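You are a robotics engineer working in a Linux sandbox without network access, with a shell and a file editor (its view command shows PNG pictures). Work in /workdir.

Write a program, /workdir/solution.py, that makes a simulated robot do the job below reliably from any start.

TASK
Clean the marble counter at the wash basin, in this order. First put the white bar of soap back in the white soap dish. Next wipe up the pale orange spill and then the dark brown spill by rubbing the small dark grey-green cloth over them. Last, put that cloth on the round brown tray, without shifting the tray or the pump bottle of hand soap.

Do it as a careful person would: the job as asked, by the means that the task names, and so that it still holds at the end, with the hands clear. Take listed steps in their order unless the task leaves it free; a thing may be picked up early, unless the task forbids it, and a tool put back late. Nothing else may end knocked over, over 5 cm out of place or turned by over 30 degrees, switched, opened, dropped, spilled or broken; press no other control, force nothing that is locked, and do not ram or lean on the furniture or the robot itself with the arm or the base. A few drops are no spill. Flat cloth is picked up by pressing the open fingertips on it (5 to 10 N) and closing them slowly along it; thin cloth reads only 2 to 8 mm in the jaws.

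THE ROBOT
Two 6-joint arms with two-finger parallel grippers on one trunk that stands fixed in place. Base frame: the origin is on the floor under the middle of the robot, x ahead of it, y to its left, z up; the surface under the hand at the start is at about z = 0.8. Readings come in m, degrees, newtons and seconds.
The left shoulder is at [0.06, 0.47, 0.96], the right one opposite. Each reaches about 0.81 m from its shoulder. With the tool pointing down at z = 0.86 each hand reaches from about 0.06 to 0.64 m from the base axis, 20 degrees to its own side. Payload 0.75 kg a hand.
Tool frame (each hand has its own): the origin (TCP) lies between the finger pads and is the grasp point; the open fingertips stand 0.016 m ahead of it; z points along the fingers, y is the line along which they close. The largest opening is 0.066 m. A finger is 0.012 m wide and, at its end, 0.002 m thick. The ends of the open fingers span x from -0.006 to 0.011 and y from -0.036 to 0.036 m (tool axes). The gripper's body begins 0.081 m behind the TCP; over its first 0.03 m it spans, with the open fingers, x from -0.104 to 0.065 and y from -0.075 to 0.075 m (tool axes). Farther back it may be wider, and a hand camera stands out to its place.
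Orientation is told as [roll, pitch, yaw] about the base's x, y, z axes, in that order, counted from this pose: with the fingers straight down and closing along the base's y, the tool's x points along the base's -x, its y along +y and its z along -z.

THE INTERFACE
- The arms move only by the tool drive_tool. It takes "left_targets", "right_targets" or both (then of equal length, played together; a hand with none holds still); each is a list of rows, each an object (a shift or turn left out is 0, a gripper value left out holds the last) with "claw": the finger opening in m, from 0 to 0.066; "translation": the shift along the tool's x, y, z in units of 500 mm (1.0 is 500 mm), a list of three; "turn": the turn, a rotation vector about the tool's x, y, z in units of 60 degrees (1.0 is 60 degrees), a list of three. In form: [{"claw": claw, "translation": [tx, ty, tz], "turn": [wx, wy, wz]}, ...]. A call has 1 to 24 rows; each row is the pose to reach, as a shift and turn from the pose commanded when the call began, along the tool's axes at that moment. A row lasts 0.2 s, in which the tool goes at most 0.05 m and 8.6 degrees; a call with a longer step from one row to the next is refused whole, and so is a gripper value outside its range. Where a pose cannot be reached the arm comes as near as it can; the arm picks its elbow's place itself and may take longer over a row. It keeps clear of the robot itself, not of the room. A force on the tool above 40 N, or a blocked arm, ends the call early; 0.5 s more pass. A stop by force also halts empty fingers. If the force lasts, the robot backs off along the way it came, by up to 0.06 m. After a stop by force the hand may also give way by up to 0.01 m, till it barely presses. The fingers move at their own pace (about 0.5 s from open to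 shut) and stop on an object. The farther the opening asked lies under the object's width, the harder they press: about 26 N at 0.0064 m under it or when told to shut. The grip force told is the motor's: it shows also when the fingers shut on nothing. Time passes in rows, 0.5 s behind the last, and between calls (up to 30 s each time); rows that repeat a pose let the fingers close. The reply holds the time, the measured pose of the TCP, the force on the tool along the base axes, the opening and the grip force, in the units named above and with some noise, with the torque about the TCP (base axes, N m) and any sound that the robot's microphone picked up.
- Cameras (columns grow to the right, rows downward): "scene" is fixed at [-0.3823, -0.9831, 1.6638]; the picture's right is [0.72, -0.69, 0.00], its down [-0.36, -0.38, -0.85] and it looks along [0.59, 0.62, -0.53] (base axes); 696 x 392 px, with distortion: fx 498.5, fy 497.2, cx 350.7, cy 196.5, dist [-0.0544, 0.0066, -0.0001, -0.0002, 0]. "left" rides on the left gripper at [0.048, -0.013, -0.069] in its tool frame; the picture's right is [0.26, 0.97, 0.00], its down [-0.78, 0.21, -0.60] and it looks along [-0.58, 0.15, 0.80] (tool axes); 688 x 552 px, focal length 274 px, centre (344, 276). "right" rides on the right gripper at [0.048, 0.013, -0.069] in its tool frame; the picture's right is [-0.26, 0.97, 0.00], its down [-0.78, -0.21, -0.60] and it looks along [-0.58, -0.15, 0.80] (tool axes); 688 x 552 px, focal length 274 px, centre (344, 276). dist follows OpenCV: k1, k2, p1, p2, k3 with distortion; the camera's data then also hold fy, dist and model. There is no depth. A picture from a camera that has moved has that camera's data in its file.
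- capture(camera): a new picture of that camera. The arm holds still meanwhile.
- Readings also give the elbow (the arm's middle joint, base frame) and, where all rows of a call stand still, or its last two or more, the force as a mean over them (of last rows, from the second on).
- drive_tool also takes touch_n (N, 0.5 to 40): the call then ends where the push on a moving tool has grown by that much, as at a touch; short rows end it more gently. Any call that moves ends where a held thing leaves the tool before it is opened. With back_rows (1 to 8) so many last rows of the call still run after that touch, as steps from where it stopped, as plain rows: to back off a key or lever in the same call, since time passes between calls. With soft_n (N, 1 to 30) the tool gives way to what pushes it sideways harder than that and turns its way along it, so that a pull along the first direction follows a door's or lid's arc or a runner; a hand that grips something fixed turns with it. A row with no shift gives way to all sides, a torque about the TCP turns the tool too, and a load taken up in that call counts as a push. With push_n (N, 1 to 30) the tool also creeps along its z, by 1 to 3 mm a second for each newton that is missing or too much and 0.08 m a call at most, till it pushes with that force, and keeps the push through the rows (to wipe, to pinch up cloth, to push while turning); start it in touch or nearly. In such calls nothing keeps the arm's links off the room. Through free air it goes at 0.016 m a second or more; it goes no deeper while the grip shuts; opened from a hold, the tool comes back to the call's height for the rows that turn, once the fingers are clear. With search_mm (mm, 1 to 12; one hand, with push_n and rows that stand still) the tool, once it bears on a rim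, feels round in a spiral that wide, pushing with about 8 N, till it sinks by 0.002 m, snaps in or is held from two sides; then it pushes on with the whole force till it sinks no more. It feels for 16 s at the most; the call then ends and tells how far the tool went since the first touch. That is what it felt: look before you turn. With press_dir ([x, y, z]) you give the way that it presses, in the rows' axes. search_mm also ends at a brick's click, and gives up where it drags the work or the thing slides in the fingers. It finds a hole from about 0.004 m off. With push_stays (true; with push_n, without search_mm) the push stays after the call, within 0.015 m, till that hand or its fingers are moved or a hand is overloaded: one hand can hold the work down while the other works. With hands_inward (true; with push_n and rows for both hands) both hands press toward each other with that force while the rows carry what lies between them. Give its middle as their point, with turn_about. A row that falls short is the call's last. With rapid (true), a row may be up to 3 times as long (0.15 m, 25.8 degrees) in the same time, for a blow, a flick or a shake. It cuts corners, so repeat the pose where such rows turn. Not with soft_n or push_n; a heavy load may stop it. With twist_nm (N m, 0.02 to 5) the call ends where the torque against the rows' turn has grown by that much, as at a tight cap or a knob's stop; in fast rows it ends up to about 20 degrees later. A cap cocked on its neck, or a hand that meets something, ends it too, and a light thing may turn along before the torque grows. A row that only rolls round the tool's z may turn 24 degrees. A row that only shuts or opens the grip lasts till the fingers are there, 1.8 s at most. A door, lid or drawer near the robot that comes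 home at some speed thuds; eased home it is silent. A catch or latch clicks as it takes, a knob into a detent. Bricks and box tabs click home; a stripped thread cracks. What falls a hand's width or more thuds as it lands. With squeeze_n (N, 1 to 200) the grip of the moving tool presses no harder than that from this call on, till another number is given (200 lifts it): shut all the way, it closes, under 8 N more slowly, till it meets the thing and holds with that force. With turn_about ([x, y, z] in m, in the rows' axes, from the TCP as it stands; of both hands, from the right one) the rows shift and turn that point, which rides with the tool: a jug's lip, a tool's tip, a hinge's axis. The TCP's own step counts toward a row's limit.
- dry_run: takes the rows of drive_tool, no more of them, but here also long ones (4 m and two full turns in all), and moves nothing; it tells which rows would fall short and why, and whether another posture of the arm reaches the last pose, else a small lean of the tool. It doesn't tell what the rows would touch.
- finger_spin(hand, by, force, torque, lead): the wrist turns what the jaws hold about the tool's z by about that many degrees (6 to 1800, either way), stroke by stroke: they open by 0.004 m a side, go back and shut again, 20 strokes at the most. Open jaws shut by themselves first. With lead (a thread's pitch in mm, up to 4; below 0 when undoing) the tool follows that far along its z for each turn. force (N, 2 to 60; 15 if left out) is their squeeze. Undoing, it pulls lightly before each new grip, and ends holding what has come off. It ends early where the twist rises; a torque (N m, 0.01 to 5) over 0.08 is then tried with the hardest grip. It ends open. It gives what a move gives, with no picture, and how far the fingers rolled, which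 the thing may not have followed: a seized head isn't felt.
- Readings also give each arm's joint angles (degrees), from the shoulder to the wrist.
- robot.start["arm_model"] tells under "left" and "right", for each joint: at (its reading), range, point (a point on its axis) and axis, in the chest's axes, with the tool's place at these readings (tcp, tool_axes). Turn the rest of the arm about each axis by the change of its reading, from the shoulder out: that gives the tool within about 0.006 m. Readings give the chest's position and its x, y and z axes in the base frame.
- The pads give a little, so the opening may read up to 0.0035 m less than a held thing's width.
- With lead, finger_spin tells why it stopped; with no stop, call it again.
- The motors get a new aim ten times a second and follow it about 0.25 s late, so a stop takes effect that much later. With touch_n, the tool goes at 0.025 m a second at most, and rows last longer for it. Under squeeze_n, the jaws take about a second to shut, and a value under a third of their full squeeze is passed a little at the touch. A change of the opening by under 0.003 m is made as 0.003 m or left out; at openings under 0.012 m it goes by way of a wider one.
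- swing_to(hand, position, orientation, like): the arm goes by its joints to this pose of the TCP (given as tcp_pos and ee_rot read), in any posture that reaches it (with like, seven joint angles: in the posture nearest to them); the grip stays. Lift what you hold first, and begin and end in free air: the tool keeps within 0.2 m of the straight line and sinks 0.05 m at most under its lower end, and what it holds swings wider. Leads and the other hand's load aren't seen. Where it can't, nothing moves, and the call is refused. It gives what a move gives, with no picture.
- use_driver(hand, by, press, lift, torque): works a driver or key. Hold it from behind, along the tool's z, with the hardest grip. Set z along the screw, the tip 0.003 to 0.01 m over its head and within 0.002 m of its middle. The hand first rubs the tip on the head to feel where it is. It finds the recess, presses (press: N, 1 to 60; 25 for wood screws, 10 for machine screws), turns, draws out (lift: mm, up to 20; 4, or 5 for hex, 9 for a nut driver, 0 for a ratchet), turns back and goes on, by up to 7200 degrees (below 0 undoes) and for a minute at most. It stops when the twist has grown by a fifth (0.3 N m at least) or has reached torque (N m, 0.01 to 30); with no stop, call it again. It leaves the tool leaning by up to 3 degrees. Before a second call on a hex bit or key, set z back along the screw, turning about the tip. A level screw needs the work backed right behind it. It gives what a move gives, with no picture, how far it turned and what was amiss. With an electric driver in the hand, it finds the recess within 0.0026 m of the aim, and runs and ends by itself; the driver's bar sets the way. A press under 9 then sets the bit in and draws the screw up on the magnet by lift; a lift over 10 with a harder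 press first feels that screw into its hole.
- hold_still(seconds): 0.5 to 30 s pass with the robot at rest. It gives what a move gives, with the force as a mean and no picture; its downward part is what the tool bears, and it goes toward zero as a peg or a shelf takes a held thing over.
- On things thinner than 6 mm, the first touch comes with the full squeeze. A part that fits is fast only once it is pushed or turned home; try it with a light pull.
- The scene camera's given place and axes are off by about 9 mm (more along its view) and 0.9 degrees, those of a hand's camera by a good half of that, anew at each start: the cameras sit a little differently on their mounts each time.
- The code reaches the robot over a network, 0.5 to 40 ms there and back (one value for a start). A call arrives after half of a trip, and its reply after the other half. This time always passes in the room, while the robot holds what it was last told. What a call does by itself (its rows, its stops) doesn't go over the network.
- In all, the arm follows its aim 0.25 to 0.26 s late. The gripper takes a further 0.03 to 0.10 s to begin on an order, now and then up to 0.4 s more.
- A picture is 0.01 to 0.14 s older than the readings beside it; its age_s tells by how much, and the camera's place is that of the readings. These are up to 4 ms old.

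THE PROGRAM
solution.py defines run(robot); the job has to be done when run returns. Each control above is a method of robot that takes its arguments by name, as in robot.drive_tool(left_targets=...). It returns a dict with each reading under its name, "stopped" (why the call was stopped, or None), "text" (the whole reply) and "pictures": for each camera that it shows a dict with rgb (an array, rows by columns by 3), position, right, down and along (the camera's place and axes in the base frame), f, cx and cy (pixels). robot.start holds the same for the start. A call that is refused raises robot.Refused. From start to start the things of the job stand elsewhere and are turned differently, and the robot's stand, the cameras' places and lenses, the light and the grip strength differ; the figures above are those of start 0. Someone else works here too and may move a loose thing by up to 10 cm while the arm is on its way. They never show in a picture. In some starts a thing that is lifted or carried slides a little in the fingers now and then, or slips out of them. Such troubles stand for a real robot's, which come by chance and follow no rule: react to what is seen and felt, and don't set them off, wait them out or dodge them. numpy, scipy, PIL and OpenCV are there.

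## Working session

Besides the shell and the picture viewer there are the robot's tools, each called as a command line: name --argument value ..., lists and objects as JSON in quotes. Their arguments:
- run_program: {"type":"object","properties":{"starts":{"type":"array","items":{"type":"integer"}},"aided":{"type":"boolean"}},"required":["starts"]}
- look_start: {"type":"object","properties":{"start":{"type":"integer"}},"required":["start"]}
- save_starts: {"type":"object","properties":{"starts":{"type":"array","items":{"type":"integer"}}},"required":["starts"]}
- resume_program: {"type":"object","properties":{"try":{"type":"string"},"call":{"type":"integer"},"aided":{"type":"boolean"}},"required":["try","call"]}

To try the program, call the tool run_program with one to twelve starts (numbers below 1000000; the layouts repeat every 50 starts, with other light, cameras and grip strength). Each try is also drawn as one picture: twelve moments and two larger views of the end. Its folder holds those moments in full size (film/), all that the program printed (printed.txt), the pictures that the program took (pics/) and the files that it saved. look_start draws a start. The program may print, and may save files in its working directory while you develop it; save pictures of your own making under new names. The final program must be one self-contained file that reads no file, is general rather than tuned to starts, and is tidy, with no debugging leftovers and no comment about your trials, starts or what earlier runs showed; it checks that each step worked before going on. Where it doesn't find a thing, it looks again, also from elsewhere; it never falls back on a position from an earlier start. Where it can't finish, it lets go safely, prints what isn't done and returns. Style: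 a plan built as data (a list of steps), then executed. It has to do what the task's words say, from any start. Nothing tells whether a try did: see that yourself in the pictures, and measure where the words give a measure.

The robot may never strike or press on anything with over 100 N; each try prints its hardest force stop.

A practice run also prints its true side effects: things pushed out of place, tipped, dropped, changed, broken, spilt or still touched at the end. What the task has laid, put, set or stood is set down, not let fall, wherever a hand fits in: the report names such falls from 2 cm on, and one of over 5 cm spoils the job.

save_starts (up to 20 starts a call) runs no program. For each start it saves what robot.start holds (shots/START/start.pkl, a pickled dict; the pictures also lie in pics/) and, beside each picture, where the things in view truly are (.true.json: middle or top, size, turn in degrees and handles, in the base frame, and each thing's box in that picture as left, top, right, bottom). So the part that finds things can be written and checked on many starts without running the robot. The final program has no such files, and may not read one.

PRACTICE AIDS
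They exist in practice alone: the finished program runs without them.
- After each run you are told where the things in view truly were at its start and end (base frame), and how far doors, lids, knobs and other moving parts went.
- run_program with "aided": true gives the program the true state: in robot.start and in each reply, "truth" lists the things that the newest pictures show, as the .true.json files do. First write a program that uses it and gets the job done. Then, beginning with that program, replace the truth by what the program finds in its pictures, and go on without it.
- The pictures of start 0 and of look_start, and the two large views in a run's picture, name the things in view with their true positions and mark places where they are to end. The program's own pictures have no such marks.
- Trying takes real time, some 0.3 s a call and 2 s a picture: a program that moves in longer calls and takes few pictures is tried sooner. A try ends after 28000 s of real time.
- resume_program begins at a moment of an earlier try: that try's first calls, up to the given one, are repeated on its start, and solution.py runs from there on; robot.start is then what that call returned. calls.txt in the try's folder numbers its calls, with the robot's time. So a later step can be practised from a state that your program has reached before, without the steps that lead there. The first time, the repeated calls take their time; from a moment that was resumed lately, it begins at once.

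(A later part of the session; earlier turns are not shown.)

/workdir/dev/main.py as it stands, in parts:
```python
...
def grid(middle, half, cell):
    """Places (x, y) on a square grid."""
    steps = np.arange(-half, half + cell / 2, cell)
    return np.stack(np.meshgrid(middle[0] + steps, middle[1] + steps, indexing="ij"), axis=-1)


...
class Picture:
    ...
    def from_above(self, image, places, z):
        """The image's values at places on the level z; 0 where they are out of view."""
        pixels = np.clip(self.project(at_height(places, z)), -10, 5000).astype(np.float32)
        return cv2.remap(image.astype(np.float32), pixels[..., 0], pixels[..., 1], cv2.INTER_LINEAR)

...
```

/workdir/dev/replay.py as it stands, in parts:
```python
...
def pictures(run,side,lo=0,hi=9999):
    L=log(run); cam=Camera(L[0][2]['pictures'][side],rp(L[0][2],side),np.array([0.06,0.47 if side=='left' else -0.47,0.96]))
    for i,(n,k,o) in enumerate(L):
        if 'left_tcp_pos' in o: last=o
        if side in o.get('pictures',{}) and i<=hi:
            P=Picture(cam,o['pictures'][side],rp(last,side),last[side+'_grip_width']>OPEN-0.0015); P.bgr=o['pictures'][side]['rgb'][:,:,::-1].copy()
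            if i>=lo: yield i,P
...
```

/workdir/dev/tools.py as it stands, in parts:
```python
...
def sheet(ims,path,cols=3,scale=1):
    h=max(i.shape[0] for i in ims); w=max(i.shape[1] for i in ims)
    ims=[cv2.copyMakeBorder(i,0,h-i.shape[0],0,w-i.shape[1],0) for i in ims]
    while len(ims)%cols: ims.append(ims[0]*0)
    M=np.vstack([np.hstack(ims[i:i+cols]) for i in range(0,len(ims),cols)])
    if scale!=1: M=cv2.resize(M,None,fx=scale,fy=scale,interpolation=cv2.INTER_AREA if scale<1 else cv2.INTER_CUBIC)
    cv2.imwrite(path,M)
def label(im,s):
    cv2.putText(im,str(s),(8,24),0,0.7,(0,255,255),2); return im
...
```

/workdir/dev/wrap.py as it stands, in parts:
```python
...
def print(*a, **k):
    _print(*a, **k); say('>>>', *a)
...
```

```bash
cd /workdir; cat > dev/ends.py <<'EOF'
import sys,glob,json,cv2,numpy as np
from tools import sheet,label
ims=[]
for run in sys.argv[1:]:
    fs=sorted(glob.glob(f'/workdir/runs/{run}/film/*.png'))
    a,b=cv2.imread(fs[0]),cv2.imread(fs[-1])
    H,W=a.shape[:2]
    box=np.s_[int(.2*H):int(.72*H),int(.42*W):int(.70*W)]
    for im,t in ((cv2.imread(fs[2]),'early'),(b,'end')):
        c=cv2.resize(im[box],None,fx=250/(.28*W),fy=250/(.28*W),interpolation=cv2.INTER_CUBIC)
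        c=np.clip(c*(190/np.percentile(c,90)),0,255).astype(np.uint8)
        ims.append(label(c,run[4:]+' '+t))
print(a.shape)
sheet(ims,'/workdir/viz/a.png',cols=6,scale=1)
EOF
dev/py dev/ends.py 014_start2 014_start4 014_start5 014_start8 014_start9 014_start12 014_start14 014_start16 014_start17 014_start50 014_start69
```

```text
(400, 640, 3)
```

View /workdir/viz/a.png

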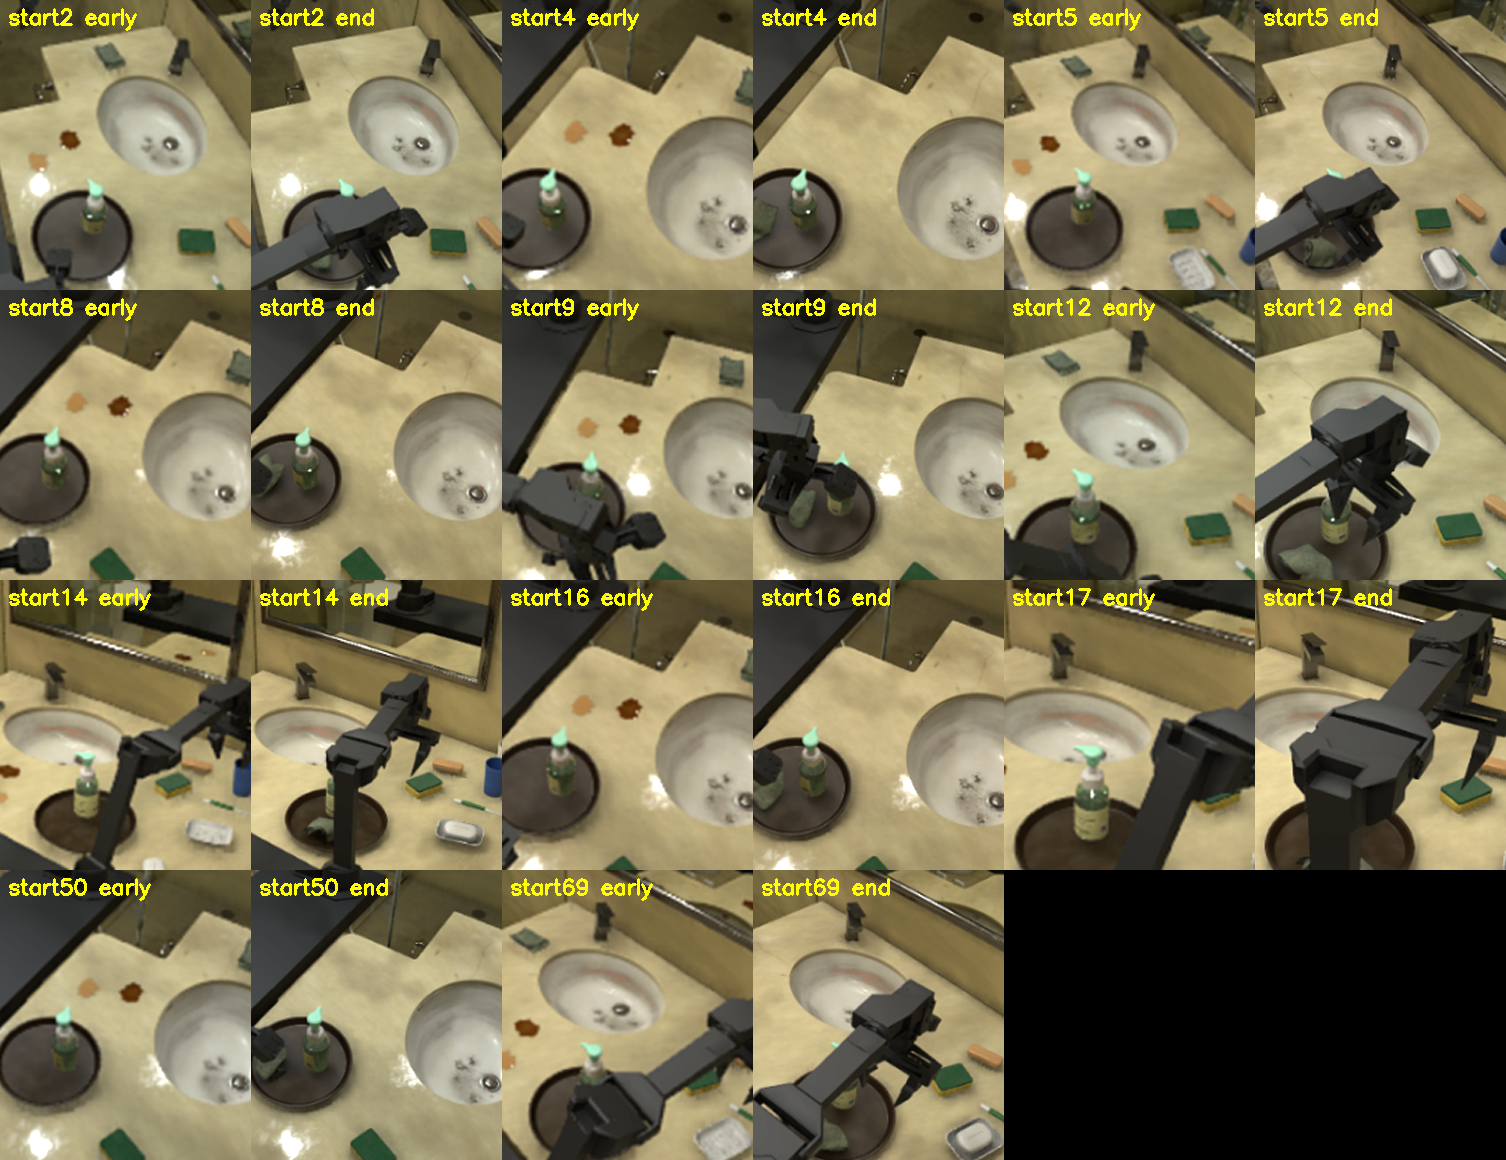

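```bash
cd /workdir; cat > dev/after.py <<'EOF'
from replay import *
import re,sys
ims=[]
for run in sys.argv[1:]:
    out=open(f'/workdir/runs/{run}/out.txt').read().split('\n')
    n=0; marks=[]; sp={}; trays=[]
    for l in out:
        m=re.match(r'  #(\d+) (\w+)( right| left)?',l)
        if m: n=int(m[1]); cam=m[3]
        if 'find_spill' in l and cam==' right' and '[' in l:
            sp['o' if 'orange' in l else 'b']=np.array([float(x) for x in l.split('[')[1].split(']')[0].split()]); first=n
        if 'stains' in l: marks.append(n)
        if 'find_solid tray [' in l: trays.append(n)
    ids=[trays[1] if trays[1]<first else trays[0],marks[-1],trays[-1]]
    places=grid((sp['o']+sp['b'])/2,0.125,0.001)[::-1,::-1]
    a=[];b=[]
    for n,P in pictures(run,'right',ids[0],ids[-1]):
        if n in ids:
            P.camera.error=np.array([float(x) for x in [l for l in out if 'find_spill' in l][-1].split('err [')[1].split(']')[0].split()])*[1,1,1,1,1,1e-3]
            im=np.dstack([P.from_above(P.bgr[...,c],places,0.8) for c in range(3)]).astype(np.uint8)
            tint=cv2.GaussianBlur(P.from_above(P.red-P.blue+0.12*P.light,places,0.8),(0,0),1.5)
            a.append(label(im,f'{run[4:]} {n}')); b.append(cv2.cvtColor(np.clip(128+tint*1500,0,255).astype(np.uint8),cv2.COLOR_GRAY2BGR))
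    ims+=a+b
sheet(ims,'/workdir/viz/a.png',cols=6,scale=1)
EOF
dev/py dev/after.py 014_start4 014_start8 014_start16 014_start50
```

```text
(no output)
```

View /workdir/viz/a.png

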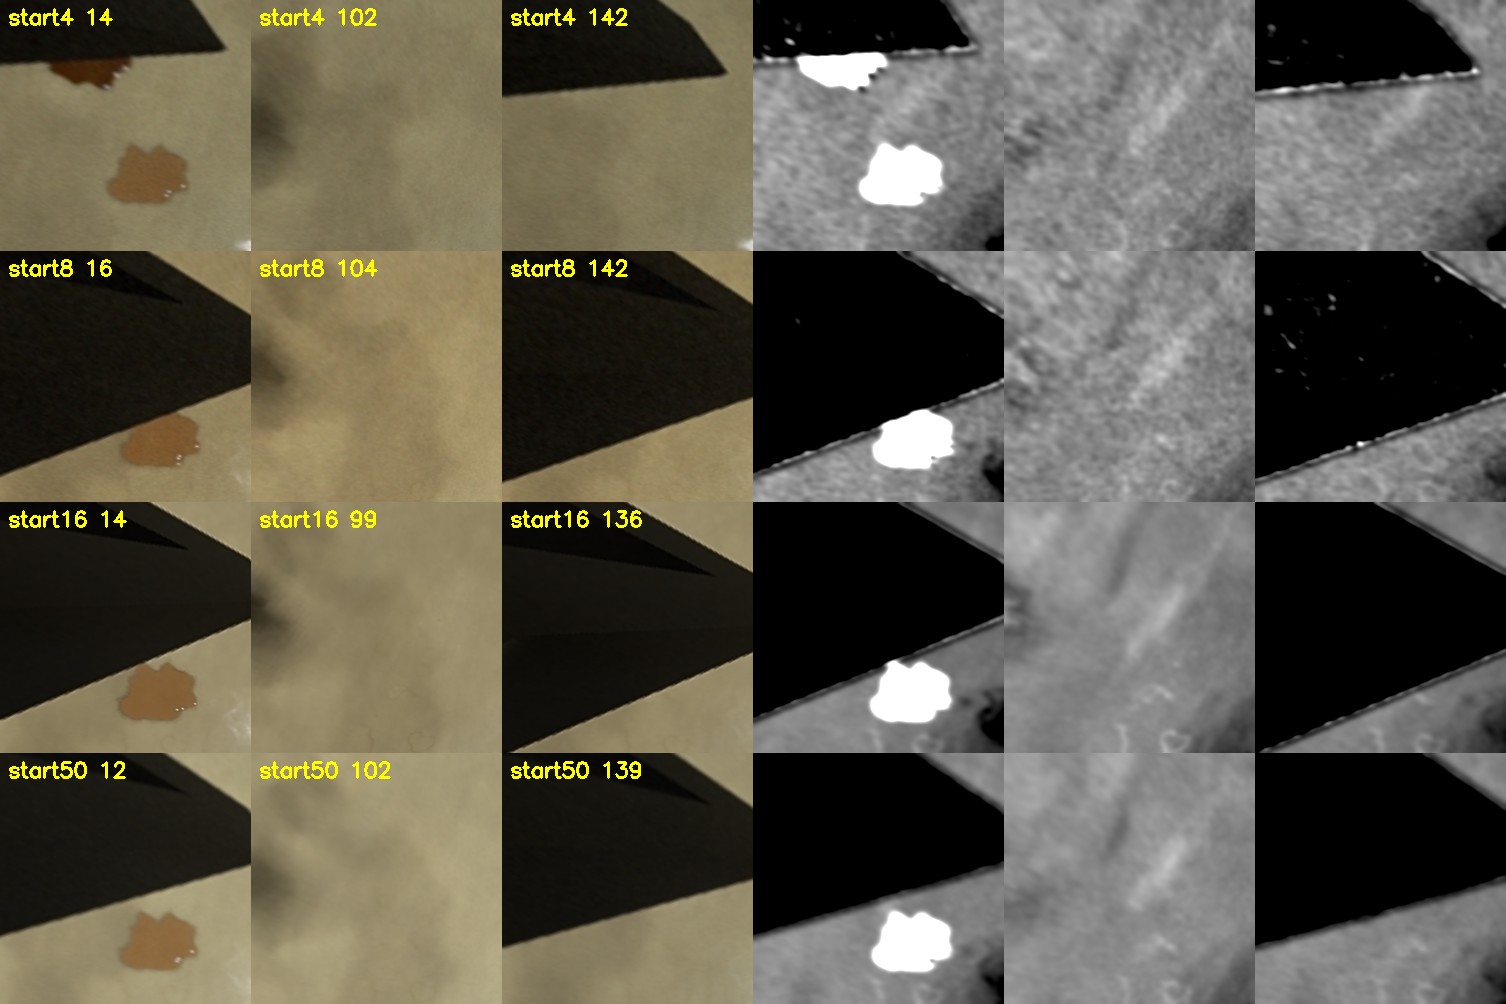

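run_program --starts '[5,18,68,55,51,53,57,60,63,65,56,61]'

```text
start 5: the program ran to its end; ended at 253 s after 143 calls; force stops 0; side effects: none; picture: runs/015_start5/film.png
truly, at the start (base frame, m): bar of soap middle [0.337, -0.558, 0.815], turned 30.0 degrees; soap dish top [0.657, -0.472, 0.81], turned -94.0 degrees; cleaning cloth middle [0.744, 0.461, 0.81], its own corners [[0.692, 0.517, 0.818], [0.698, 0.525, 0.822], [0.776, 0.52, 0.803], [0.773, 0.514, 0.801]], 18% lying open; round tray top [0.43, -0.22, 0.804], turned -90.0 degrees; soap pump middle [0.469, -0.193, 0.98], slid to -0.0 (shut 0.0, open 0.012); pump collar middle [0.47, -0.195, 0.883], turned -90.0 degrees; hand soap bottle middle [0.47, -0.195, 0.871], turned -90.0 degrees; round tray middle [0.43, -0.22, 0.812], turned -90.0 degrees; soap dish middle [0.657, -0.472, 0.812], turned -94.0 degrees; sponge middle [0.72, -0.33, 0.816]; toothbrush middle [0.74, -0.52, 0.808], turned -82.0 degrees
truly, at the end (base frame, m): bar of soap middle [0.655, -0.475, 0.824], turned 86.0 degrees; soap dish top [0.656, -0.472, 0.81], turned -94.0 degrees; cleaning cloth middle [0.372, -0.27, 0.824], its own corners [[0.321, -0.231, 0.831], [0.328, -0.214, 0.832], [0.388, -0.249, 0.805], [0.379, -0.256, 0.805]], 15% lying open; soap pump middle [0.469, -0.193, 0.98], slid to -0.0 (shut 0.0, open 0.012); hand soap bottle middle [0.47, -0.195, 0.871], turned -90.0 degrees; round tray middle [0.43, -0.22, 0.812], turned -90.0 degrees; soap dish middle [0.656, -0.472, 0.812], turned -94.0 degrees; left towel ring middle [0.454, 0.444, 0.657], turned to 0.0 degrees (shut 0.0, open 90.0)
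truly, parts that move: soap pump slides from 0 (shut) to 12 (open) mm: -0 at the start, -0 to -0 on the way, -0 at the end; left towel ring turns from 0 (shut) to 90 (open) degrees: 0 at the start, 0 to 0 on the way, 0 at the end; second drawer unit drawer slides from 0 (shut) to 333 (open) mm: 0 at the start, 0 to 0 on the way, 0 at the end; tap lever turns from 0 (shut) to 25 (open) degrees: -0 at the start, -0 to -0 on the way, -0 at the end; pop-up waste slides from 0 (shut) to 11 (open) mm: -0 at the start, -0 to -0 on the way, -0 at the end
The job is done.

start 18: the program ran to its end; ended at 312 s after 210 calls; force stops 0; side effects: none; picture: runs/015_start18/film.png
truly, at the start (base frame, m): bar of soap middle [0.433, -0.497, 0.815], turned -177.0 degrees; soap dish top [0.599, -0.559, 0.81], turned 77.0 degrees; cleaning cloth middle [0.695, 0.461, 0.81], its own corners [[0.642, 0.516, 0.818], [0.648, 0.525, 0.822], [0.726, 0.519, 0.803], [0.723, 0.514, 0.801]], 18% lying open; round tray top [0.38, -0.22, 0.804], turned -90.0 degrees; soap pump middle [0.419, -0.193, 0.98], slid to -0.0 (shut 0.0, open 0.012); pump collar middle [0.42, -0.195, 0.883], turned -90.0 degrees; hand soap bottle middle [0.42, -0.195, 0.871], turned -90.0 degrees; round tray middle [0.38, -0.22, 0.812], turned -90.0 degrees; sponge middle [0.67, -0.33, 0.816]; soap dish middle [0.599, -0.559, 0.812], turned 77.0 degrees; toothbrush middle [0.69, -0.52, 0.808], turned -82.0 degrees; plastic cup middle [0.79, -0.5, 0.85], turned -90.0 degrees; nail brush middle [0.8, -0.34, 0.817], turned -75.0 degrees
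truly, at the end (base frame, m): bar of soap middle [0.592, -0.563, 0.824], turned -104.0 degrees; soap dish top [0.599, -0.559, 0.81], turned 77.0 degrees; cleaning cloth middle [0.339, -0.218, 0.824], its own corners [[0.298, -0.171, 0.836], [0.309, -0.157, 0.834], [0.352, -0.191, 0.805], [0.348, -0.197, 0.805]], 14% lying open; round tray top [0.38, -0.22, 0.804], turned -90.0 degrees; soap pump middle [0.419, -0.193, 0.98], slid to -0.0 (shut 0.0, open 0.012); pump collar middle [0.42, -0.195, 0.883], turned -90.0 degrees; hand soap bottle middle [0.42, -0.195, 0.871], turned -90.0 degrees; round tray middle [0.38, -0.22, 0.812], turned -90.0 degrees; soap dish middle [0.599, -0.559, 0.812], turned 77.0 degrees; sponge middle [0.67, -0.33, 0.816]; left towel ring middle [0.404, 0.444, 0.657], turned to 0.0 degrees (shut 0.0, open 90.0); toothbrush middle [0.69, -0.52, 0.808], turned -82.0 degrees
truly, parts that move: soap pump slides from 0 (shut) to 12 (open) mm: -0 at the start, -0 to -0 on the way, -0 at the end; left towel ring turns from 0 (shut) to 90 (open) degrees: 0 at the start, 0 to 0 on the way, 0 at the end; tap temperature swivel turns from -40 (shut) to 40 (open) degrees: 14 at the start, 14 to 14 on the way, 14 at the end; tap lever turns from 0 (shut) to 25 (open) degrees: -0 at the start, -0 to -0 on the way, -0 at the end; pop-up waste slides from 0 (shut) to 11 (open) mm: -0 at the start, -0 to -0 on the way, -0 at the end
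put the cloth on the tray: the cloth isn't where it was seen
put the cloth on the tray: the cloth isn't where it was seen
put the cloth on the tray: the cloth isn't where it was seen
put the cloth on the tray: the cloth isn't where it was seen
put the cloth on the tray: the cloth isn't where it was seen
The job is done.

start 68: the program ran to its end; ended at 253 s after 141 calls; force stops 0; side effects: none; picture: runs/015_start68/film.png
truly, at the start (base frame, m): bar of soap middle [0.433, -0.497, 0.815], turned -177.0 degrees; soap dish top [0.599, -0.559, 0.81], turned 77.0 degrees; cleaning cloth middle [0.695, 0.461, 0.81], its own corners [[0.642, 0.516, 0.818], [0.648, 0.525, 0.822], [0.726, 0.519, 0.803], [0.723, 0.514, 0.801]], 18% lying open; round tray top [0.38, -0.22, 0.804], turned -90.0 degrees; soap pump middle [0.419, -0.193, 0.98], slid to -0.0 (shut 0.0, open 0.012); pump collar middle [0.42, -0.195, 0.883], turned -90.0 degrees; hand soap bottle middle [0.42, -0.195, 0.871], turned -90.0 degrees; round tray middle [0.38, -0.22, 0.812], turned -90.0 degrees; sponge middle [0.67, -0.33, 0.816]; soap dish middle [0.599, -0.559, 0.812], turned 77.0 degrees; top drawer unit drawer middle [0.382, -0.463, 0.657], slid to 0.0 (shut 0.0, open 0.333); toothbrush middle [0.69, -0.52, 0.808], turned -82.0 degrees
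truly, at the end (base frame, m): bar of soap middle [0.593, -0.561, 0.824], turned -103.0 degrees; soap dish top [0.599, -0.559, 0.81], turned 77.0 degrees; cleaning cloth middle [0.327, -0.254, 0.825], its own corners [[0.282, -0.203, 0.831], [0.292, -0.19, 0.833], [0.341, -0.227, 0.805], [0.336, -0.227, 0.805]], 14% lying open; round tray top [0.38, -0.22, 0.804], turned -90.0 degrees; soap pump middle [0.419, -0.193, 0.98], slid to -0.0 (shut 0.0, open 0.012); pump collar middle [0.42, -0.195, 0.883], turned -90.0 degrees; hand soap bottle middle [0.42, -0.195, 0.871], turned -90.0 degrees; round tray middle [0.38, -0.22, 0.812], turned -90.0 degrees; soap dish middle [0.599, -0.559, 0.812], turned 77.0 degrees; sponge middle [0.67, -0.33, 0.816]; left towel ring middle [0.404, 0.444, 0.657], turned to 0.0 degrees (shut 0.0, open 90.0); top drawer unit drawer middle [0.382, -0.463, 0.657], slid to 0.0 (shut 0.0, open 0.333); toothbrush middle [0.69, -0.52, 0.808], turned -82.0 degrees
truly, parts that move: soap pump slides from 0 (shut) to 12 (open) mm: -0 at the start, -0 to -0 on the way, -0 at the end; top drawer unit drawer slides from 0 (shut) to 333 (open) mm: 0 at the start, 0 to 0 on the way, 0 at the end; left towel ring turns from 0 (shut) to 90 (open) degrees: 0 at the start, 0 to 0 on the way, 0 at the end; basin downlight switch turns from -5 (shut) to 5 (open) degrees: 5 at the start, 5 to 5 on the way, 5 at the end; tap temperature swivel turns from -40 (shut) to 40 (open) degrees: 14 at the start, 14 to 14 on the way, 14 at the end; tap lever turns from 0 (shut) to 25 (open) degrees: -0 at the start, -0 to -0 on the way, -0 at the end; pop-up waste slides from 0 (shut) to 11 (open) mm: -0 at the start, -0 to -0 on the way, -0 at the end
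The job is done.

start 55: the program ran to its end; ended at 258 s after 148 calls; force stops 0; side effects: none; picture: runs/015_start55/film.png
truly, at the start (base frame, m): bar of soap middle [0.337, -0.558, 0.815], turned 30.0 degrees; soap dish top [0.657, -0.472, 0.81], turned -94.0 degrees; cleaning cloth middle [0.744, 0.461, 0.81], its own corners [[0.692, 0.517, 0.818], [0.698, 0.525, 0.822], [0.776, 0.52, 0.803], [0.773, 0.514, 0.801]], 18% lying open; round tray top [0.43, -0.22, 0.804], turned -90.0 degrees; soap pump middle [0.469, -0.193, 0.98], slid to -0.0 (shut 0.0, open 0.012); pump collar middle [0.47, -0.195, 0.883], turned -90.0 degrees; hand soap bottle middle [0.47, -0.195, 0.871], turned -90.0 degrees; round tray middle [0.43, -0.22, 0.812], turned -90.0 degrees
truly, at the end (base frame, m): bar of soap middle [0.661, -0.478, 0.824], turned 86.0 degrees; soap dish top [0.657, -0.472, 0.81], turned -94.0 degrees; cleaning cloth middle [0.382, -0.274, 0.824], its own corners [[0.338, -0.225, 0.827], [0.35, -0.206, 0.827], [0.389, -0.245, 0.805], [0.375, -0.249, 0.807]], 14% lying open; round tray top [0.43, -0.22, 0.804], turned -90.0 degrees; soap pump middle [0.469, -0.193, 0.98], slid to -0.0 (shut 0.0, open 0.012); pump collar middle [0.47, -0.195, 0.883], turned -90.0 degrees; hand soap bottle middle [0.47, -0.195, 0.871], turned -90.0 degrees; round tray middle [0.43, -0.22, 0.812], turned -90.0 degrees; soap dish middle [0.657, -0.472, 0.812], turned -94.0 degrees; left towel ring middle [0.454, 0.444, 0.657], turned to 0.0 degrees (shut 0.0, open 90.0)
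truly, parts that move: soap pump slides from 0 (shut) to 12 (open) mm: -0 at the start, -0 to -0 on the way, -0 at the end; left towel ring turns from 0 (shut) to 90 (open) degrees: 0 at the start, 0 to 0 on the way, 0 at the end; right towel ring turns from 0 (shut) to 90 (open) degrees: 0 at the start, 0 to 0 on the way, 0 at the end; tap lever turns from 0 (shut) to 25 (open) degrees: -0 at the start, -0 to -0 on the way, -0 at the end; pop-up waste slides from 0 (shut) to 11 (open) mm: -0 at the start, -0 to -0 on the way, -0 at the end
The job is done.

start 51: the program ran to its end; ended at 249 s after 140 calls; force stops 0; side effects: none; picture: runs/015_start51/film.png
truly, at the start (base frame, m): bar of soap middle [0.319, -0.542, 0.815], turned -55.0 degrees; soap dish top [0.595, -0.465, 0.81], turned 89.0 degrees; cleaning cloth middle [0.694, 0.461, 0.81], its own corners [[0.642, 0.517, 0.818], [0.648, 0.525, 0.822], [0.726, 0.52, 0.803], [0.723, 0.514, 0.801]], 18% lying open; round tray top [0.38, -0.22, 0.804], turned -90.0 degrees; soap pump middle [0.419, -0.193, 0.98], slid to -0.0 (shut 0.0, open 0.012); pump collar middle [0.42, -0.195, 0.883], turned -90.0 degrees; hand soap bottle middle [0.42, -0.195, 0.871], turned -90.0 degrees; round tray middle [0.38, -0.22, 0.812], turned -90.0 degrees; soap dish middle [0.595, -0.465, 0.812], turned 89.0 degrees; sponge middle [0.67, -0.33, 0.816]
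truly, at the end (base frame, m): bar of soap middle [0.592, -0.468, 0.824], turned -90.0 degrees; soap dish top [0.595, -0.465, 0.81], turned 89.0 degrees; cleaning cloth middle [0.317, -0.248, 0.824], its own corners [[0.262, -0.209, 0.818], [0.267, -0.195, 0.826], [0.336, -0.21, 0.805], [0.337, -0.221, 0.805]], 15% lying open; round tray top [0.38, -0.22, 0.804], turned -90.0 degrees; hand soap bottle middle [0.42, -0.195, 0.871], turned -90.0 degrees; round tray middle [0.38, -0.22, 0.812], turned -90.0 degrees; soap dish middle [0.595, -0.465, 0.812], turned 89.0 degrees; sponge middle [0.67, -0.33, 0.816]; left towel ring middle [0.404, 0.444, 0.657], turned to 0.0 degrees (shut 0.0, open 90.0); top drawer unit drawer middle [0.382, -0.462, 0.657], slid to 0.0 (shut 0.0, open 0.333); toothbrush middle [0.69, -0.52, 0.808], turned -82.0 degrees
truly, parts that move: soap pump slides from 0 (shut) to 12 (open) mm: -0 at the start, -0 to -0 on the way, -0 at the end; left towel ring turns from 0 (shut) to 90 (open) degrees: 0 at the start, 0 to 0 on the way, 0 at the end; top drawer unit drawer slides from 0 (shut) to 333 (open) mm: 0 at the start, 0 to 0 on the way, 0 at the end; second drawer unit drawer slides from 0 (shut) to 333 (open) mm: 0 at the start, 0 to 0 on the way, 0 at the end; right towel ring turns from 0 (shut) to 90 (open) degrees: 0 at the start, 0 to 0 on the way, 0 at the end; tap temperature swivel turns from -40 (shut) to 40 (open) degrees: 14 at the start, 14 to 14 on the way, 14 at the end; tap lever turns from 0 (shut) to 25 (open) degrees: -0 at the start, -0 to -0 on the way, -0 at the end; pop-up waste slides from 0 (shut) to 11 (open) mm: -0 at the start, -0 to -0 on the way, -0 at the end
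The job is done.

start 53: the program ran to its end; ended at 256 s after 142 calls; force stops 0; side effects: none; picture: runs/015_start53/film.png
truly, at the start (base frame, m): bar of soap middle [0.376, -0.45, 0.815], turned -153.0 degrees; soap dish top [0.545, -0.524, 0.81], turned 84.0 degrees; cleaning cloth middle [0.745, 0.461, 0.81], its own corners [[0.692, 0.516, 0.818], [0.698, 0.525, 0.822], [0.776, 0.519, 0.803], [0.773, 0.514, 0.801]], 18% lying open; round tray top [0.43, -0.22, 0.804], turned -90.0 degrees; soap pump middle [0.469, -0.193, 0.98], slid to -0.0 (shut 0.0, open 0.012); pump collar middle [0.47, -0.195, 0.883], turned -90.0 degrees; hand soap bottle middle [0.47, -0.195, 0.871], turned -90.0 degrees; round tray middle [0.43, -0.22, 0.812], turned -90.0 degrees; soap dish middle [0.545, -0.524, 0.812], turned 84.0 degrees; sponge middle [0.72, -0.33, 0.816]
truly, at the end (base frame, m): bar of soap middle [0.541, -0.528, 0.824], turned -96.0 degrees; soap dish top [0.545, -0.524, 0.81], turned 84.0 degrees; cleaning cloth middle [0.378, -0.251, 0.824], its own corners [[0.325, -0.212, 0.829], [0.329, -0.197, 0.834], [0.366, -0.225, 0.805], [0.37, -0.235, 0.805]], 13% lying open; soap pump middle [0.469, -0.193, 0.98], slid to -0.0 (shut 0.0, open 0.012); pump collar middle [0.47, -0.195, 0.883], turned -90.0 degrees; hand soap bottle middle [0.47, -0.195, 0.871], turned -90.0 degrees; round tray middle [0.43, -0.22, 0.812], turned -90.0 degrees; soap dish middle [0.545, -0.524, 0.812], turned 84.0 degrees; left towel ring middle [0.454, 0.444, 0.657], turned to 0.0 degrees (shut 0.0, open 90.0); top drawer unit drawer middle [0.432, -0.463, 0.657], slid to 0.0 (shut 0.0, open 0.333)
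truly, parts that move: soap pump slides from 0 (shut) to 12 (open) mm: -0 at the start, -0 to -0 on the way, -0 at the end; left towel ring turns from 0 (shut) to 90 (open) degrees: 0 at the start, 0 to 0 on the way, 0 at the end; top drawer unit drawer slides from 0 (shut) to 333 (open) mm: 0 at the start, 0 to 0 on the way, 0 at the end; basin downlight switch turns from -5 (shut) to 5 (open) degrees: 5 at the start, 5 to 5 on the way, 5 at the end; room lights switch turns from -5 (shut) to 5 (open) degrees: 5 at the start, 5 to 5 on the way, 5 at the end; second drawer unit drawer slides from 0 (shut) to 333 (open) mm: 0 at the start, 0 to 0 on the way, 0 at the end; tap lever turns from 0 (shut) to 25 (open) degrees: -0 at the start, -0 to -0 on the way, -0 at the end; tap temperature swivel turns from -40 (shut) to 40 (open) degrees: 14 at the start, 14 to 14 on the way, 14 at the end
The job is done.

start 57: the program ran to its end; ended at 250 s after 142 calls; force stops 0; side effects: none; picture: runs/015_start57/film.png
truly, at the start (base frame, m): bar of soap middle [0.416, -0.507, 0.815], turned 94.0 degrees; soap dish top [0.556, -0.608, 0.81], turned -52.0 degrees; cleaning cloth middle [0.695, 0.411, 0.81], its own corners [[0.642, 0.466, 0.818], [0.648, 0.475, 0.822], [0.726, 0.469, 0.803], [0.723, 0.464, 0.801]], 18% lying open; round tray top [0.38, -0.27, 0.804], turned -90.0 degrees; soap pump middle [0.419, -0.243, 0.98], slid to -0.0 (shut 0.0, open 0.012); pump collar middle [0.42, -0.245, 0.883], turned -90.0 degrees; hand soap bottle middle [0.42, -0.245, 0.871], turned -90.0 degrees; round tray middle [0.38, -0.27, 0.812], turned -90.0 degrees
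truly, at the end (base frame, m): bar of soap middle [0.555, -0.605, 0.824], turned 129.0 degrees; soap dish top [0.556, -0.608, 0.81], turned -52.0 degrees; cleaning cloth middle [0.324, -0.296, 0.824], its own corners [[0.265, -0.26, 0.825], [0.267, -0.248, 0.832], [0.314, -0.259, 0.805], [0.327, -0.277, 0.805]], 14% lying open; round tray top [0.38, -0.27, 0.804], turned -90.0 degrees; pump collar middle [0.42, -0.245, 0.883], turned -90.0 degrees; hand soap bottle middle [0.42, -0.245, 0.871], turned -90.0 degrees; round tray middle [0.38, -0.27, 0.812], turned -90.0 degrees; soap dish middle [0.556, -0.608, 0.812], turned -52.0 degrees; sponge middle [0.67, -0.38, 0.816]; left towel ring middle [0.404, 0.394, 0.657], turned to 0.0 degrees (shut 0.0, open 90.0)
truly, parts that move: soap pump slides from 0 (shut) to 12 (open) mm: -0 at the start, -0 to -0 on the way, -0 at the end; left towel ring turns from 0 (shut) to 90 (open) degrees: 0 at the start, 0 to 0 on the way, 0 at the end; tap temperature swivel turns from -40 (shut) to 40 (open) degrees: 14 at the start, 14 to 14 on the way, 14 at the end; tap lever turns from 0 (shut) to 25 (open) degrees: -0 at the start, -0 to -0 on the way, -0 at the end; pop-up waste slides from 0 (shut) to 11 (open) mm: -0 at the start, -0 to -0 on the way, -0 at the end
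The job is done.

start 60: the program ran to its end; ended at 246 s after 137 calls; force stops 0; side effects: none; picture: runs/015_start60/film.png
truly, at the start (base frame, m): bar of soap middle [0.395, -0.386, 0.815], turned -67.0 degrees; soap dish top [0.526, -0.491, 0.81], turned -61.0 degrees; cleaning cloth middle [0.695, 0.511, 0.81], its own corners [[0.642, 0.566, 0.818], [0.648, 0.575, 0.822], [0.726, 0.569, 0.803], [0.723, 0.564, 0.801]], 18% lying open; round tray top [0.38, -0.17, 0.804], turned -90.0 degrees; soap pump middle [0.419, -0.143, 0.98], slid to -0.0 (shut 0.0, open 0.012); pump collar middle [0.42, -0.145, 0.883], turned -90.0 degrees; hand soap bottle middle [0.42, -0.145, 0.871], turned -90.0 degrees; round tray middle [0.38, -0.17, 0.812], turned -90.0 degrees
truly, at the end (base frame, m): bar of soap middle [0.523, -0.495, 0.824], turned -59.0 degrees; soap dish top [0.525, -0.491, 0.81], turned -62.0 degrees; cleaning cloth middle [0.333, -0.223, 0.823], its own corners [[0.279, -0.19, 0.815], [0.282, -0.176, 0.82], [0.353, -0.185, 0.805], [0.35, -0.203, 0.805]], 15% lying open; round tray top [0.38, -0.17, 0.804], turned -90.0 degrees; soap dish middle [0.525, -0.491, 0.812], turned -62.0 degrees; hand soap bottle middle [0.42, -0.145, 0.871], turned -90.0 degrees; round tray middle [0.38, -0.17, 0.812], turned -90.0 degrees; top drawer unit drawer middle [0.382, -0.413, 0.657], slid to 0.0 (shut 0.0, open 0.333); left towel ring middle [0.404, 0.494, 0.657], turned to 0.0 degrees (shut 0.0, open 90.0); sponge middle [0.67, -0.28, 0.816]; toothbrush middle [0.69, -0.47, 0.808], turned -82.0 degrees
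truly, parts that move: soap pump slides from 0 (shut) to 12 (open) mm: -0 at the start, -0 to -0 on the way, -0 at the end; left towel ring turns from 0 (shut) to 90 (open) degrees: 0 at the start, 0 to 0 on the way, 0 at the end; top drawer unit drawer slides from 0 (shut) to 333 (open) mm: 0 at the start, 0 to 0 on the way, 0 at the end; second drawer unit drawer slides from 0 (shut) to 333 (open) mm: 0 at the start, 0 to 0 on the way, 0 at the end; tap lever turns from 0 (shut) to 25 (open) degrees: -0 at the start, -0 to -0 on the way, -0 at the end; tap temperature swivel turns from -40 (shut) to 40 (open) degrees: 14 at the start, 14 to 14 on the way, 14 at the end; pop-up waste slides from 0 (shut) to 11 (open) mm: -0 at the start, -0 to -0 on the way, -0 at the end
The job is done.

start 63: the program ran to its end; ended at 249 s after 141 calls; force stops 0; side effects: none; picture: runs/015_start63/film.png
truly, at the start (base frame, m): bar of soap middle [0.453, -0.418, 0.815], turned -109.0 degrees; soap dish top [0.59, -0.404, 0.81], turned 91.0 degrees; cleaning cloth middle [0.695, 0.511, 0.81], its own corners [[0.642, 0.566, 0.818], [0.648, 0.575, 0.822], [0.726, 0.569, 0.803], [0.723, 0.564, 0.801]], 18% lying open; round tray top [0.38, -0.17, 0.804], turned -90.0 degrees; soap pump middle [0.419, -0.143, 0.98], slid to -0.0 (shut 0.0, open 0.012); pump collar middle [0.42, -0.145, 0.883], turned -90.0 degrees; hand soap bottle middle [0.42, -0.145, 0.871], turned -90.0 degrees; round tray middle [0.38, -0.17, 0.812], turned -90.0 degrees; sponge middle [0.67, -0.28, 0.816]; soap dish middle [0.59, -0.404, 0.812], turned 91.0 degrees
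truly, at the end (base frame, m): bar of soap middle [0.586, -0.407, 0.824], turned -91.0 degrees; soap dish top [0.59, -0.404, 0.81], turned 91.0 degrees; cleaning cloth middle [0.333, -0.204, 0.827], its own corners [[0.295, -0.15, 0.837], [0.303, -0.141, 0.843], [0.358, -0.168, 0.805], [0.338, -0.186, 0.805]], 12% lying open; round tray top [0.38, -0.17, 0.804], turned -90.0 degrees; soap pump middle [0.419, -0.143, 0.98], slid to -0.0 (shut 0.0, open 0.012); pump collar middle [0.42, -0.145, 0.883], turned -90.0 degrees; hand soap bottle middle [0.42, -0.145, 0.871], turned -90.0 degrees; soap dish middle [0.59, -0.404, 0.812], turned 91.0 degrees; round tray middle [0.38, -0.17, 0.812], turned -90.0 degrees; left towel ring middle [0.404, 0.494, 0.657], turned to 0.0 degrees (shut 0.0, open 90.0); sponge middle [0.67, -0.28, 0.816]; toothbrush middle [0.69, -0.47, 0.808], turned -82.0 degrees
truly, parts that move: soap pump slides from 0 (shut) to 12 (open) mm: -0 at the start, -0 to -0 on the way, -0 at the end; left towel ring turns from 0 (shut) to 90 (open) degrees: 0 at the start, 0 to 0 on the way, 0 at the end; tap lever turns from 0 (shut) to 25 (open) degrees: -0 at the start, -0 to -0 on the way, -0 at the end; tap temperature swivel turns from -40 (shut) to 40 (open) degrees: 14 at the start, 14 to 14 on the way, 14 at the end; pop-up waste slides from 0 (shut) to 11 (open) mm: -0 at the start, -0 to -0 on the way, -0 at the end
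The job is done.

start 65: the program ran to its end; ended at 250 s after 143 calls; force stops 0; side effects: none; picture: runs/015_start65/film.png
truly, at the start (base frame, m): bar of soap middle [0.455, -0.517, 0.815], turned 114.0 degrees; soap dish top [0.609, -0.518, 0.81], turned 66.0 degrees; cleaning cloth middle [0.744, 0.461, 0.81], its own corners [[0.692, 0.517, 0.818], [0.698, 0.525, 0.822], [0.776, 0.52, 0.803], [0.773, 0.514, 0.801]], 18% lying open; round tray top [0.43, -0.22, 0.804], turned -90.0 degrees; soap pump middle [0.469, -0.193, 0.98], slid to -0.0 (shut 0.0, open 0.012); pump collar middle [0.47, -0.195, 0.883], turned -90.0 degrees; hand soap bottle middle [0.47, -0.195, 0.871], turned -90.0 degrees; round tray middle [0.43, -0.22, 0.812], turned -90.0 degrees; soap dish middle [0.609, -0.518, 0.812], turned 66.0 degrees; sponge middle [0.72, -0.33, 0.816]; top drawer unit drawer middle [0.432, -0.462, 0.657], slid to 0.0 (shut 0.0, open 0.333)
truly, at the end (base frame, m): bar of soap middle [0.607, -0.522, 0.824], turned 66.0 degrees; soap dish top [0.609, -0.518, 0.81], turned 66.0 degrees; cleaning cloth middle [0.371, -0.255, 0.824], its own corners [[0.316, -0.222, 0.829], [0.325, -0.206, 0.822], [0.359, -0.224, 0.805], [0.356, -0.223, 0.807]], 14% lying open; soap pump middle [0.469, -0.193, 0.98], slid to -0.0 (shut 0.0, open 0.012); pump collar middle [0.47, -0.195, 0.883], turned -90.0 degrees; hand soap bottle middle [0.47, -0.195, 0.871], turned -90.0 degrees; round tray middle [0.43, -0.22, 0.812], turned -90.0 degrees; soap dish middle [0.609, -0.518, 0.812], turned 66.0 degrees; left towel ring middle [0.454, 0.444, 0.657], turned to 0.0 degrees (shut 0.0, open 90.0); top drawer unit drawer middle [0.432,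 -0.462, 0.657], slid to 0.0 (shut 0.0, open 0.333)
truly, parts that move: soap pump slides from 0 (shut) to 12 (open) mm: -0 at the start, -0 to -0 on the way, -0 at the end; top drawer unit drawer slides from 0 (shut) to 333 (open) mm: 0 at the start, 0 to 0 on the way, 0 at the end; left towel ring turns from 0 (shut) to 90 (open) degrees: 0 at the start, 0 to 0 on the way, 0 at the end; second drawer unit drawer slides from 0 (shut) to 333 (open) mm: 0 at the start, 0 to 0 on the way, 0 at the end; tap lever turns from 0 (shut) to 25 (open) degrees: -0 at the start, -0 to -0 on the way, -0 at the end; pop-up waste slides from 0 (shut) to 11 (open) mm: -0 at the start, -0 to -0 on the way, -0 at the end
The job is done.

start 56: the program ran to its end; ended at 257 s after 144 calls; force stops 0; side effects: none; picture: runs/015_start56/film.png
truly, at the start (base frame, m): bar of soap middle [0.33, -0.469, 0.815], turned 108.0 degrees; soap dish top [0.553, -0.482, 0.81], turned 123.0 degrees; cleaning cloth middle [0.695, 0.461, 0.81], its own corners [[0.642, 0.516, 0.818], [0.648, 0.525, 0.822], [0.726, 0.519, 0.803], [0.723, 0.514, 0.801]], 18% lying open; round tray top [0.38, -0.22, 0.804], turned -90.0 degrees; soap pump middle [0.419, -0.193, 0.98], slid to -0.0 (shut 0.0, open 0.012); pump collar middle [0.42, -0.195, 0.883], turned -90.0 degrees; hand soap bottle middle [0.42, -0.195, 0.871], turned -90.0 degrees; round tray middle [0.38, -0.22, 0.812], turned -90.0 degrees; sponge middle [0.67, -0.33, 0.816]; soap dish middle [0.553, -0.482, 0.812], turned 123.0 degrees
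truly, at the end (base frame, m): bar of soap middle [0.551, -0.483, 0.824], turned 125.0 degrees; soap dish top [0.553, -0.482, 0.81], turned 123.0 degrees; cleaning cloth middle [0.323, -0.245, 0.823], its own corners [[0.27, -0.199, 0.832], [0.279, -0.19, 0.824], [0.337, -0.219, 0.806], [0.332, -0.225, 0.805]], 15% lying open; soap pump middle [0.419, -0.193, 0.98], slid to -0.0 (shut 0.0, open 0.012); pump collar middle [0.42, -0.195, 0.883], turned -90.0 degrees; hand soap bottle middle [0.42, -0.195, 0.871], turned -90.0 degrees; round tray middle [0.38, -0.22, 0.812], turned -90.0 degrees; soap dish middle [0.553, -0.482, 0.812], turned 123.0 degrees; sponge middle [0.67, -0.33, 0.816]; left towel ring middle [0.404, 0.444, 0.657], turned to 0.0 degrees (shut 0.0, open 90.0); toothbrush middle [0.69, -0.52, 0.808], turned -82.0 degrees
truly, parts that move: soap pump slides from 0 (shut) to 12 (open) mm: -0 at the start, -0 to -0 on the way, -0 at the end; left towel ring turns from 0 (shut) to 90 (open) degrees: 0 at the start, 0 to 0 on the way, 0 at the end; right towel ring turns from 0 (shut) to 90 (open) degrees: 0 at the start, 0 to 0 on the way, 0 at the end; tap temperature swivel turns from -40 (shut) to 40 (open) degrees: 14 at the start, 14 to 14 on the way, 14 at the end; tap lever turns from 0 (shut) to 25 (open) degrees: -0 at the start, -0 to -0 on the way, -0 at the end; pop-up waste slides from 0 (shut) to 11 (open) mm: -0 at the start, -0 to -0 on the way, -0 at the end
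The job is done.

start 61: the program ran to its end; ended at 251 s after 154 calls; force stops 0; side effects: none; picture: runs/015_start61/film.png
truly, at the start (base frame, m): bar of soap middle [0.429, -0.371, 0.815], turned 16.0 degrees; soap dish top [0.633, -0.465, 0.81], turned -126.0 degrees; cleaning cloth middle [0.745, 0.511, 0.81], its own corners [[0.692, 0.566, 0.818], [0.698, 0.575, 0.822], [0.776, 0.569, 0.803], [0.773, 0.564, 0.801]], 18% lying open; round tray top [0.43, -0.17, 0.804], turned -90.0 degrees; soap pump middle [0.469, -0.143, 0.98], slid to -0.0 (shut 0.0, open 0.012); pump collar middle [0.47, -0.145, 0.883], turned -90.0 degrees; hand soap bottle middle [0.47, -0.145, 0.871], turned -90.0 degrees; round tray middle [0.43, -0.17, 0.812], turned -90.0 degrees
truly, at the end (base frame, m): bar of soap middle [0.628, -0.464, 0.824], turned 55.0 degrees; soap dish top [0.633, -0.465, 0.81], turned -126.0 degrees; cleaning cloth middle [0.382, -0.233, 0.823], its own corners [[0.332, -0.197, 0.817], [0.338, -0.182, 0.818], [0.396, -0.194, 0.805], [0.39, -0.199, 0.805]], 14% lying open; round tray top [0.43, -0.17, 0.804], turned -90.0 degrees; soap pump middle [0.469, -0.143, 0.98], slid to -0.0 (shut 0.0, open 0.012); pump collar middle [0.47, -0.145, 0.883], turned -90.0 degrees; hand soap bottle middle [0.47, -0.145, 0.871], turned -90.0 degrees; round tray middle [0.43, -0.17, 0.812], turned -90.0 degrees; soap dish middle [0.633, -0.465, 0.812], turned -126.0 degrees; left towel ring middle [0.454, 0.494, 0.657], turned to 0.0 degrees (shut 0.0, open 90.0)
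truly, parts that move: soap pump slides from 0 (shut) to 12 (open) mm: -0 at the start, -0 to -0 on the way, -0 at the end; left towel ring turns from 0 (shut) to 90 (open) degrees: 0 at the start, 0 to 0 on the way, 0 at the end; right towel ring turns from 0 (shut) to 90 (open) degrees: 0 at the start, 0 to 0 on the way, 0 at the end; tap lever turns from 0 (shut) to 25 (open) degrees: -0 at the start, -0 to -0 on the way, -0 at the end; pop-up waste slides from 0 (shut) to 11 (open) mm: -0 at the start, -0 to -0 on the way, -0 at the end
put the soap in the soap dish: the soap isn't where it was seen
The job is done.
```

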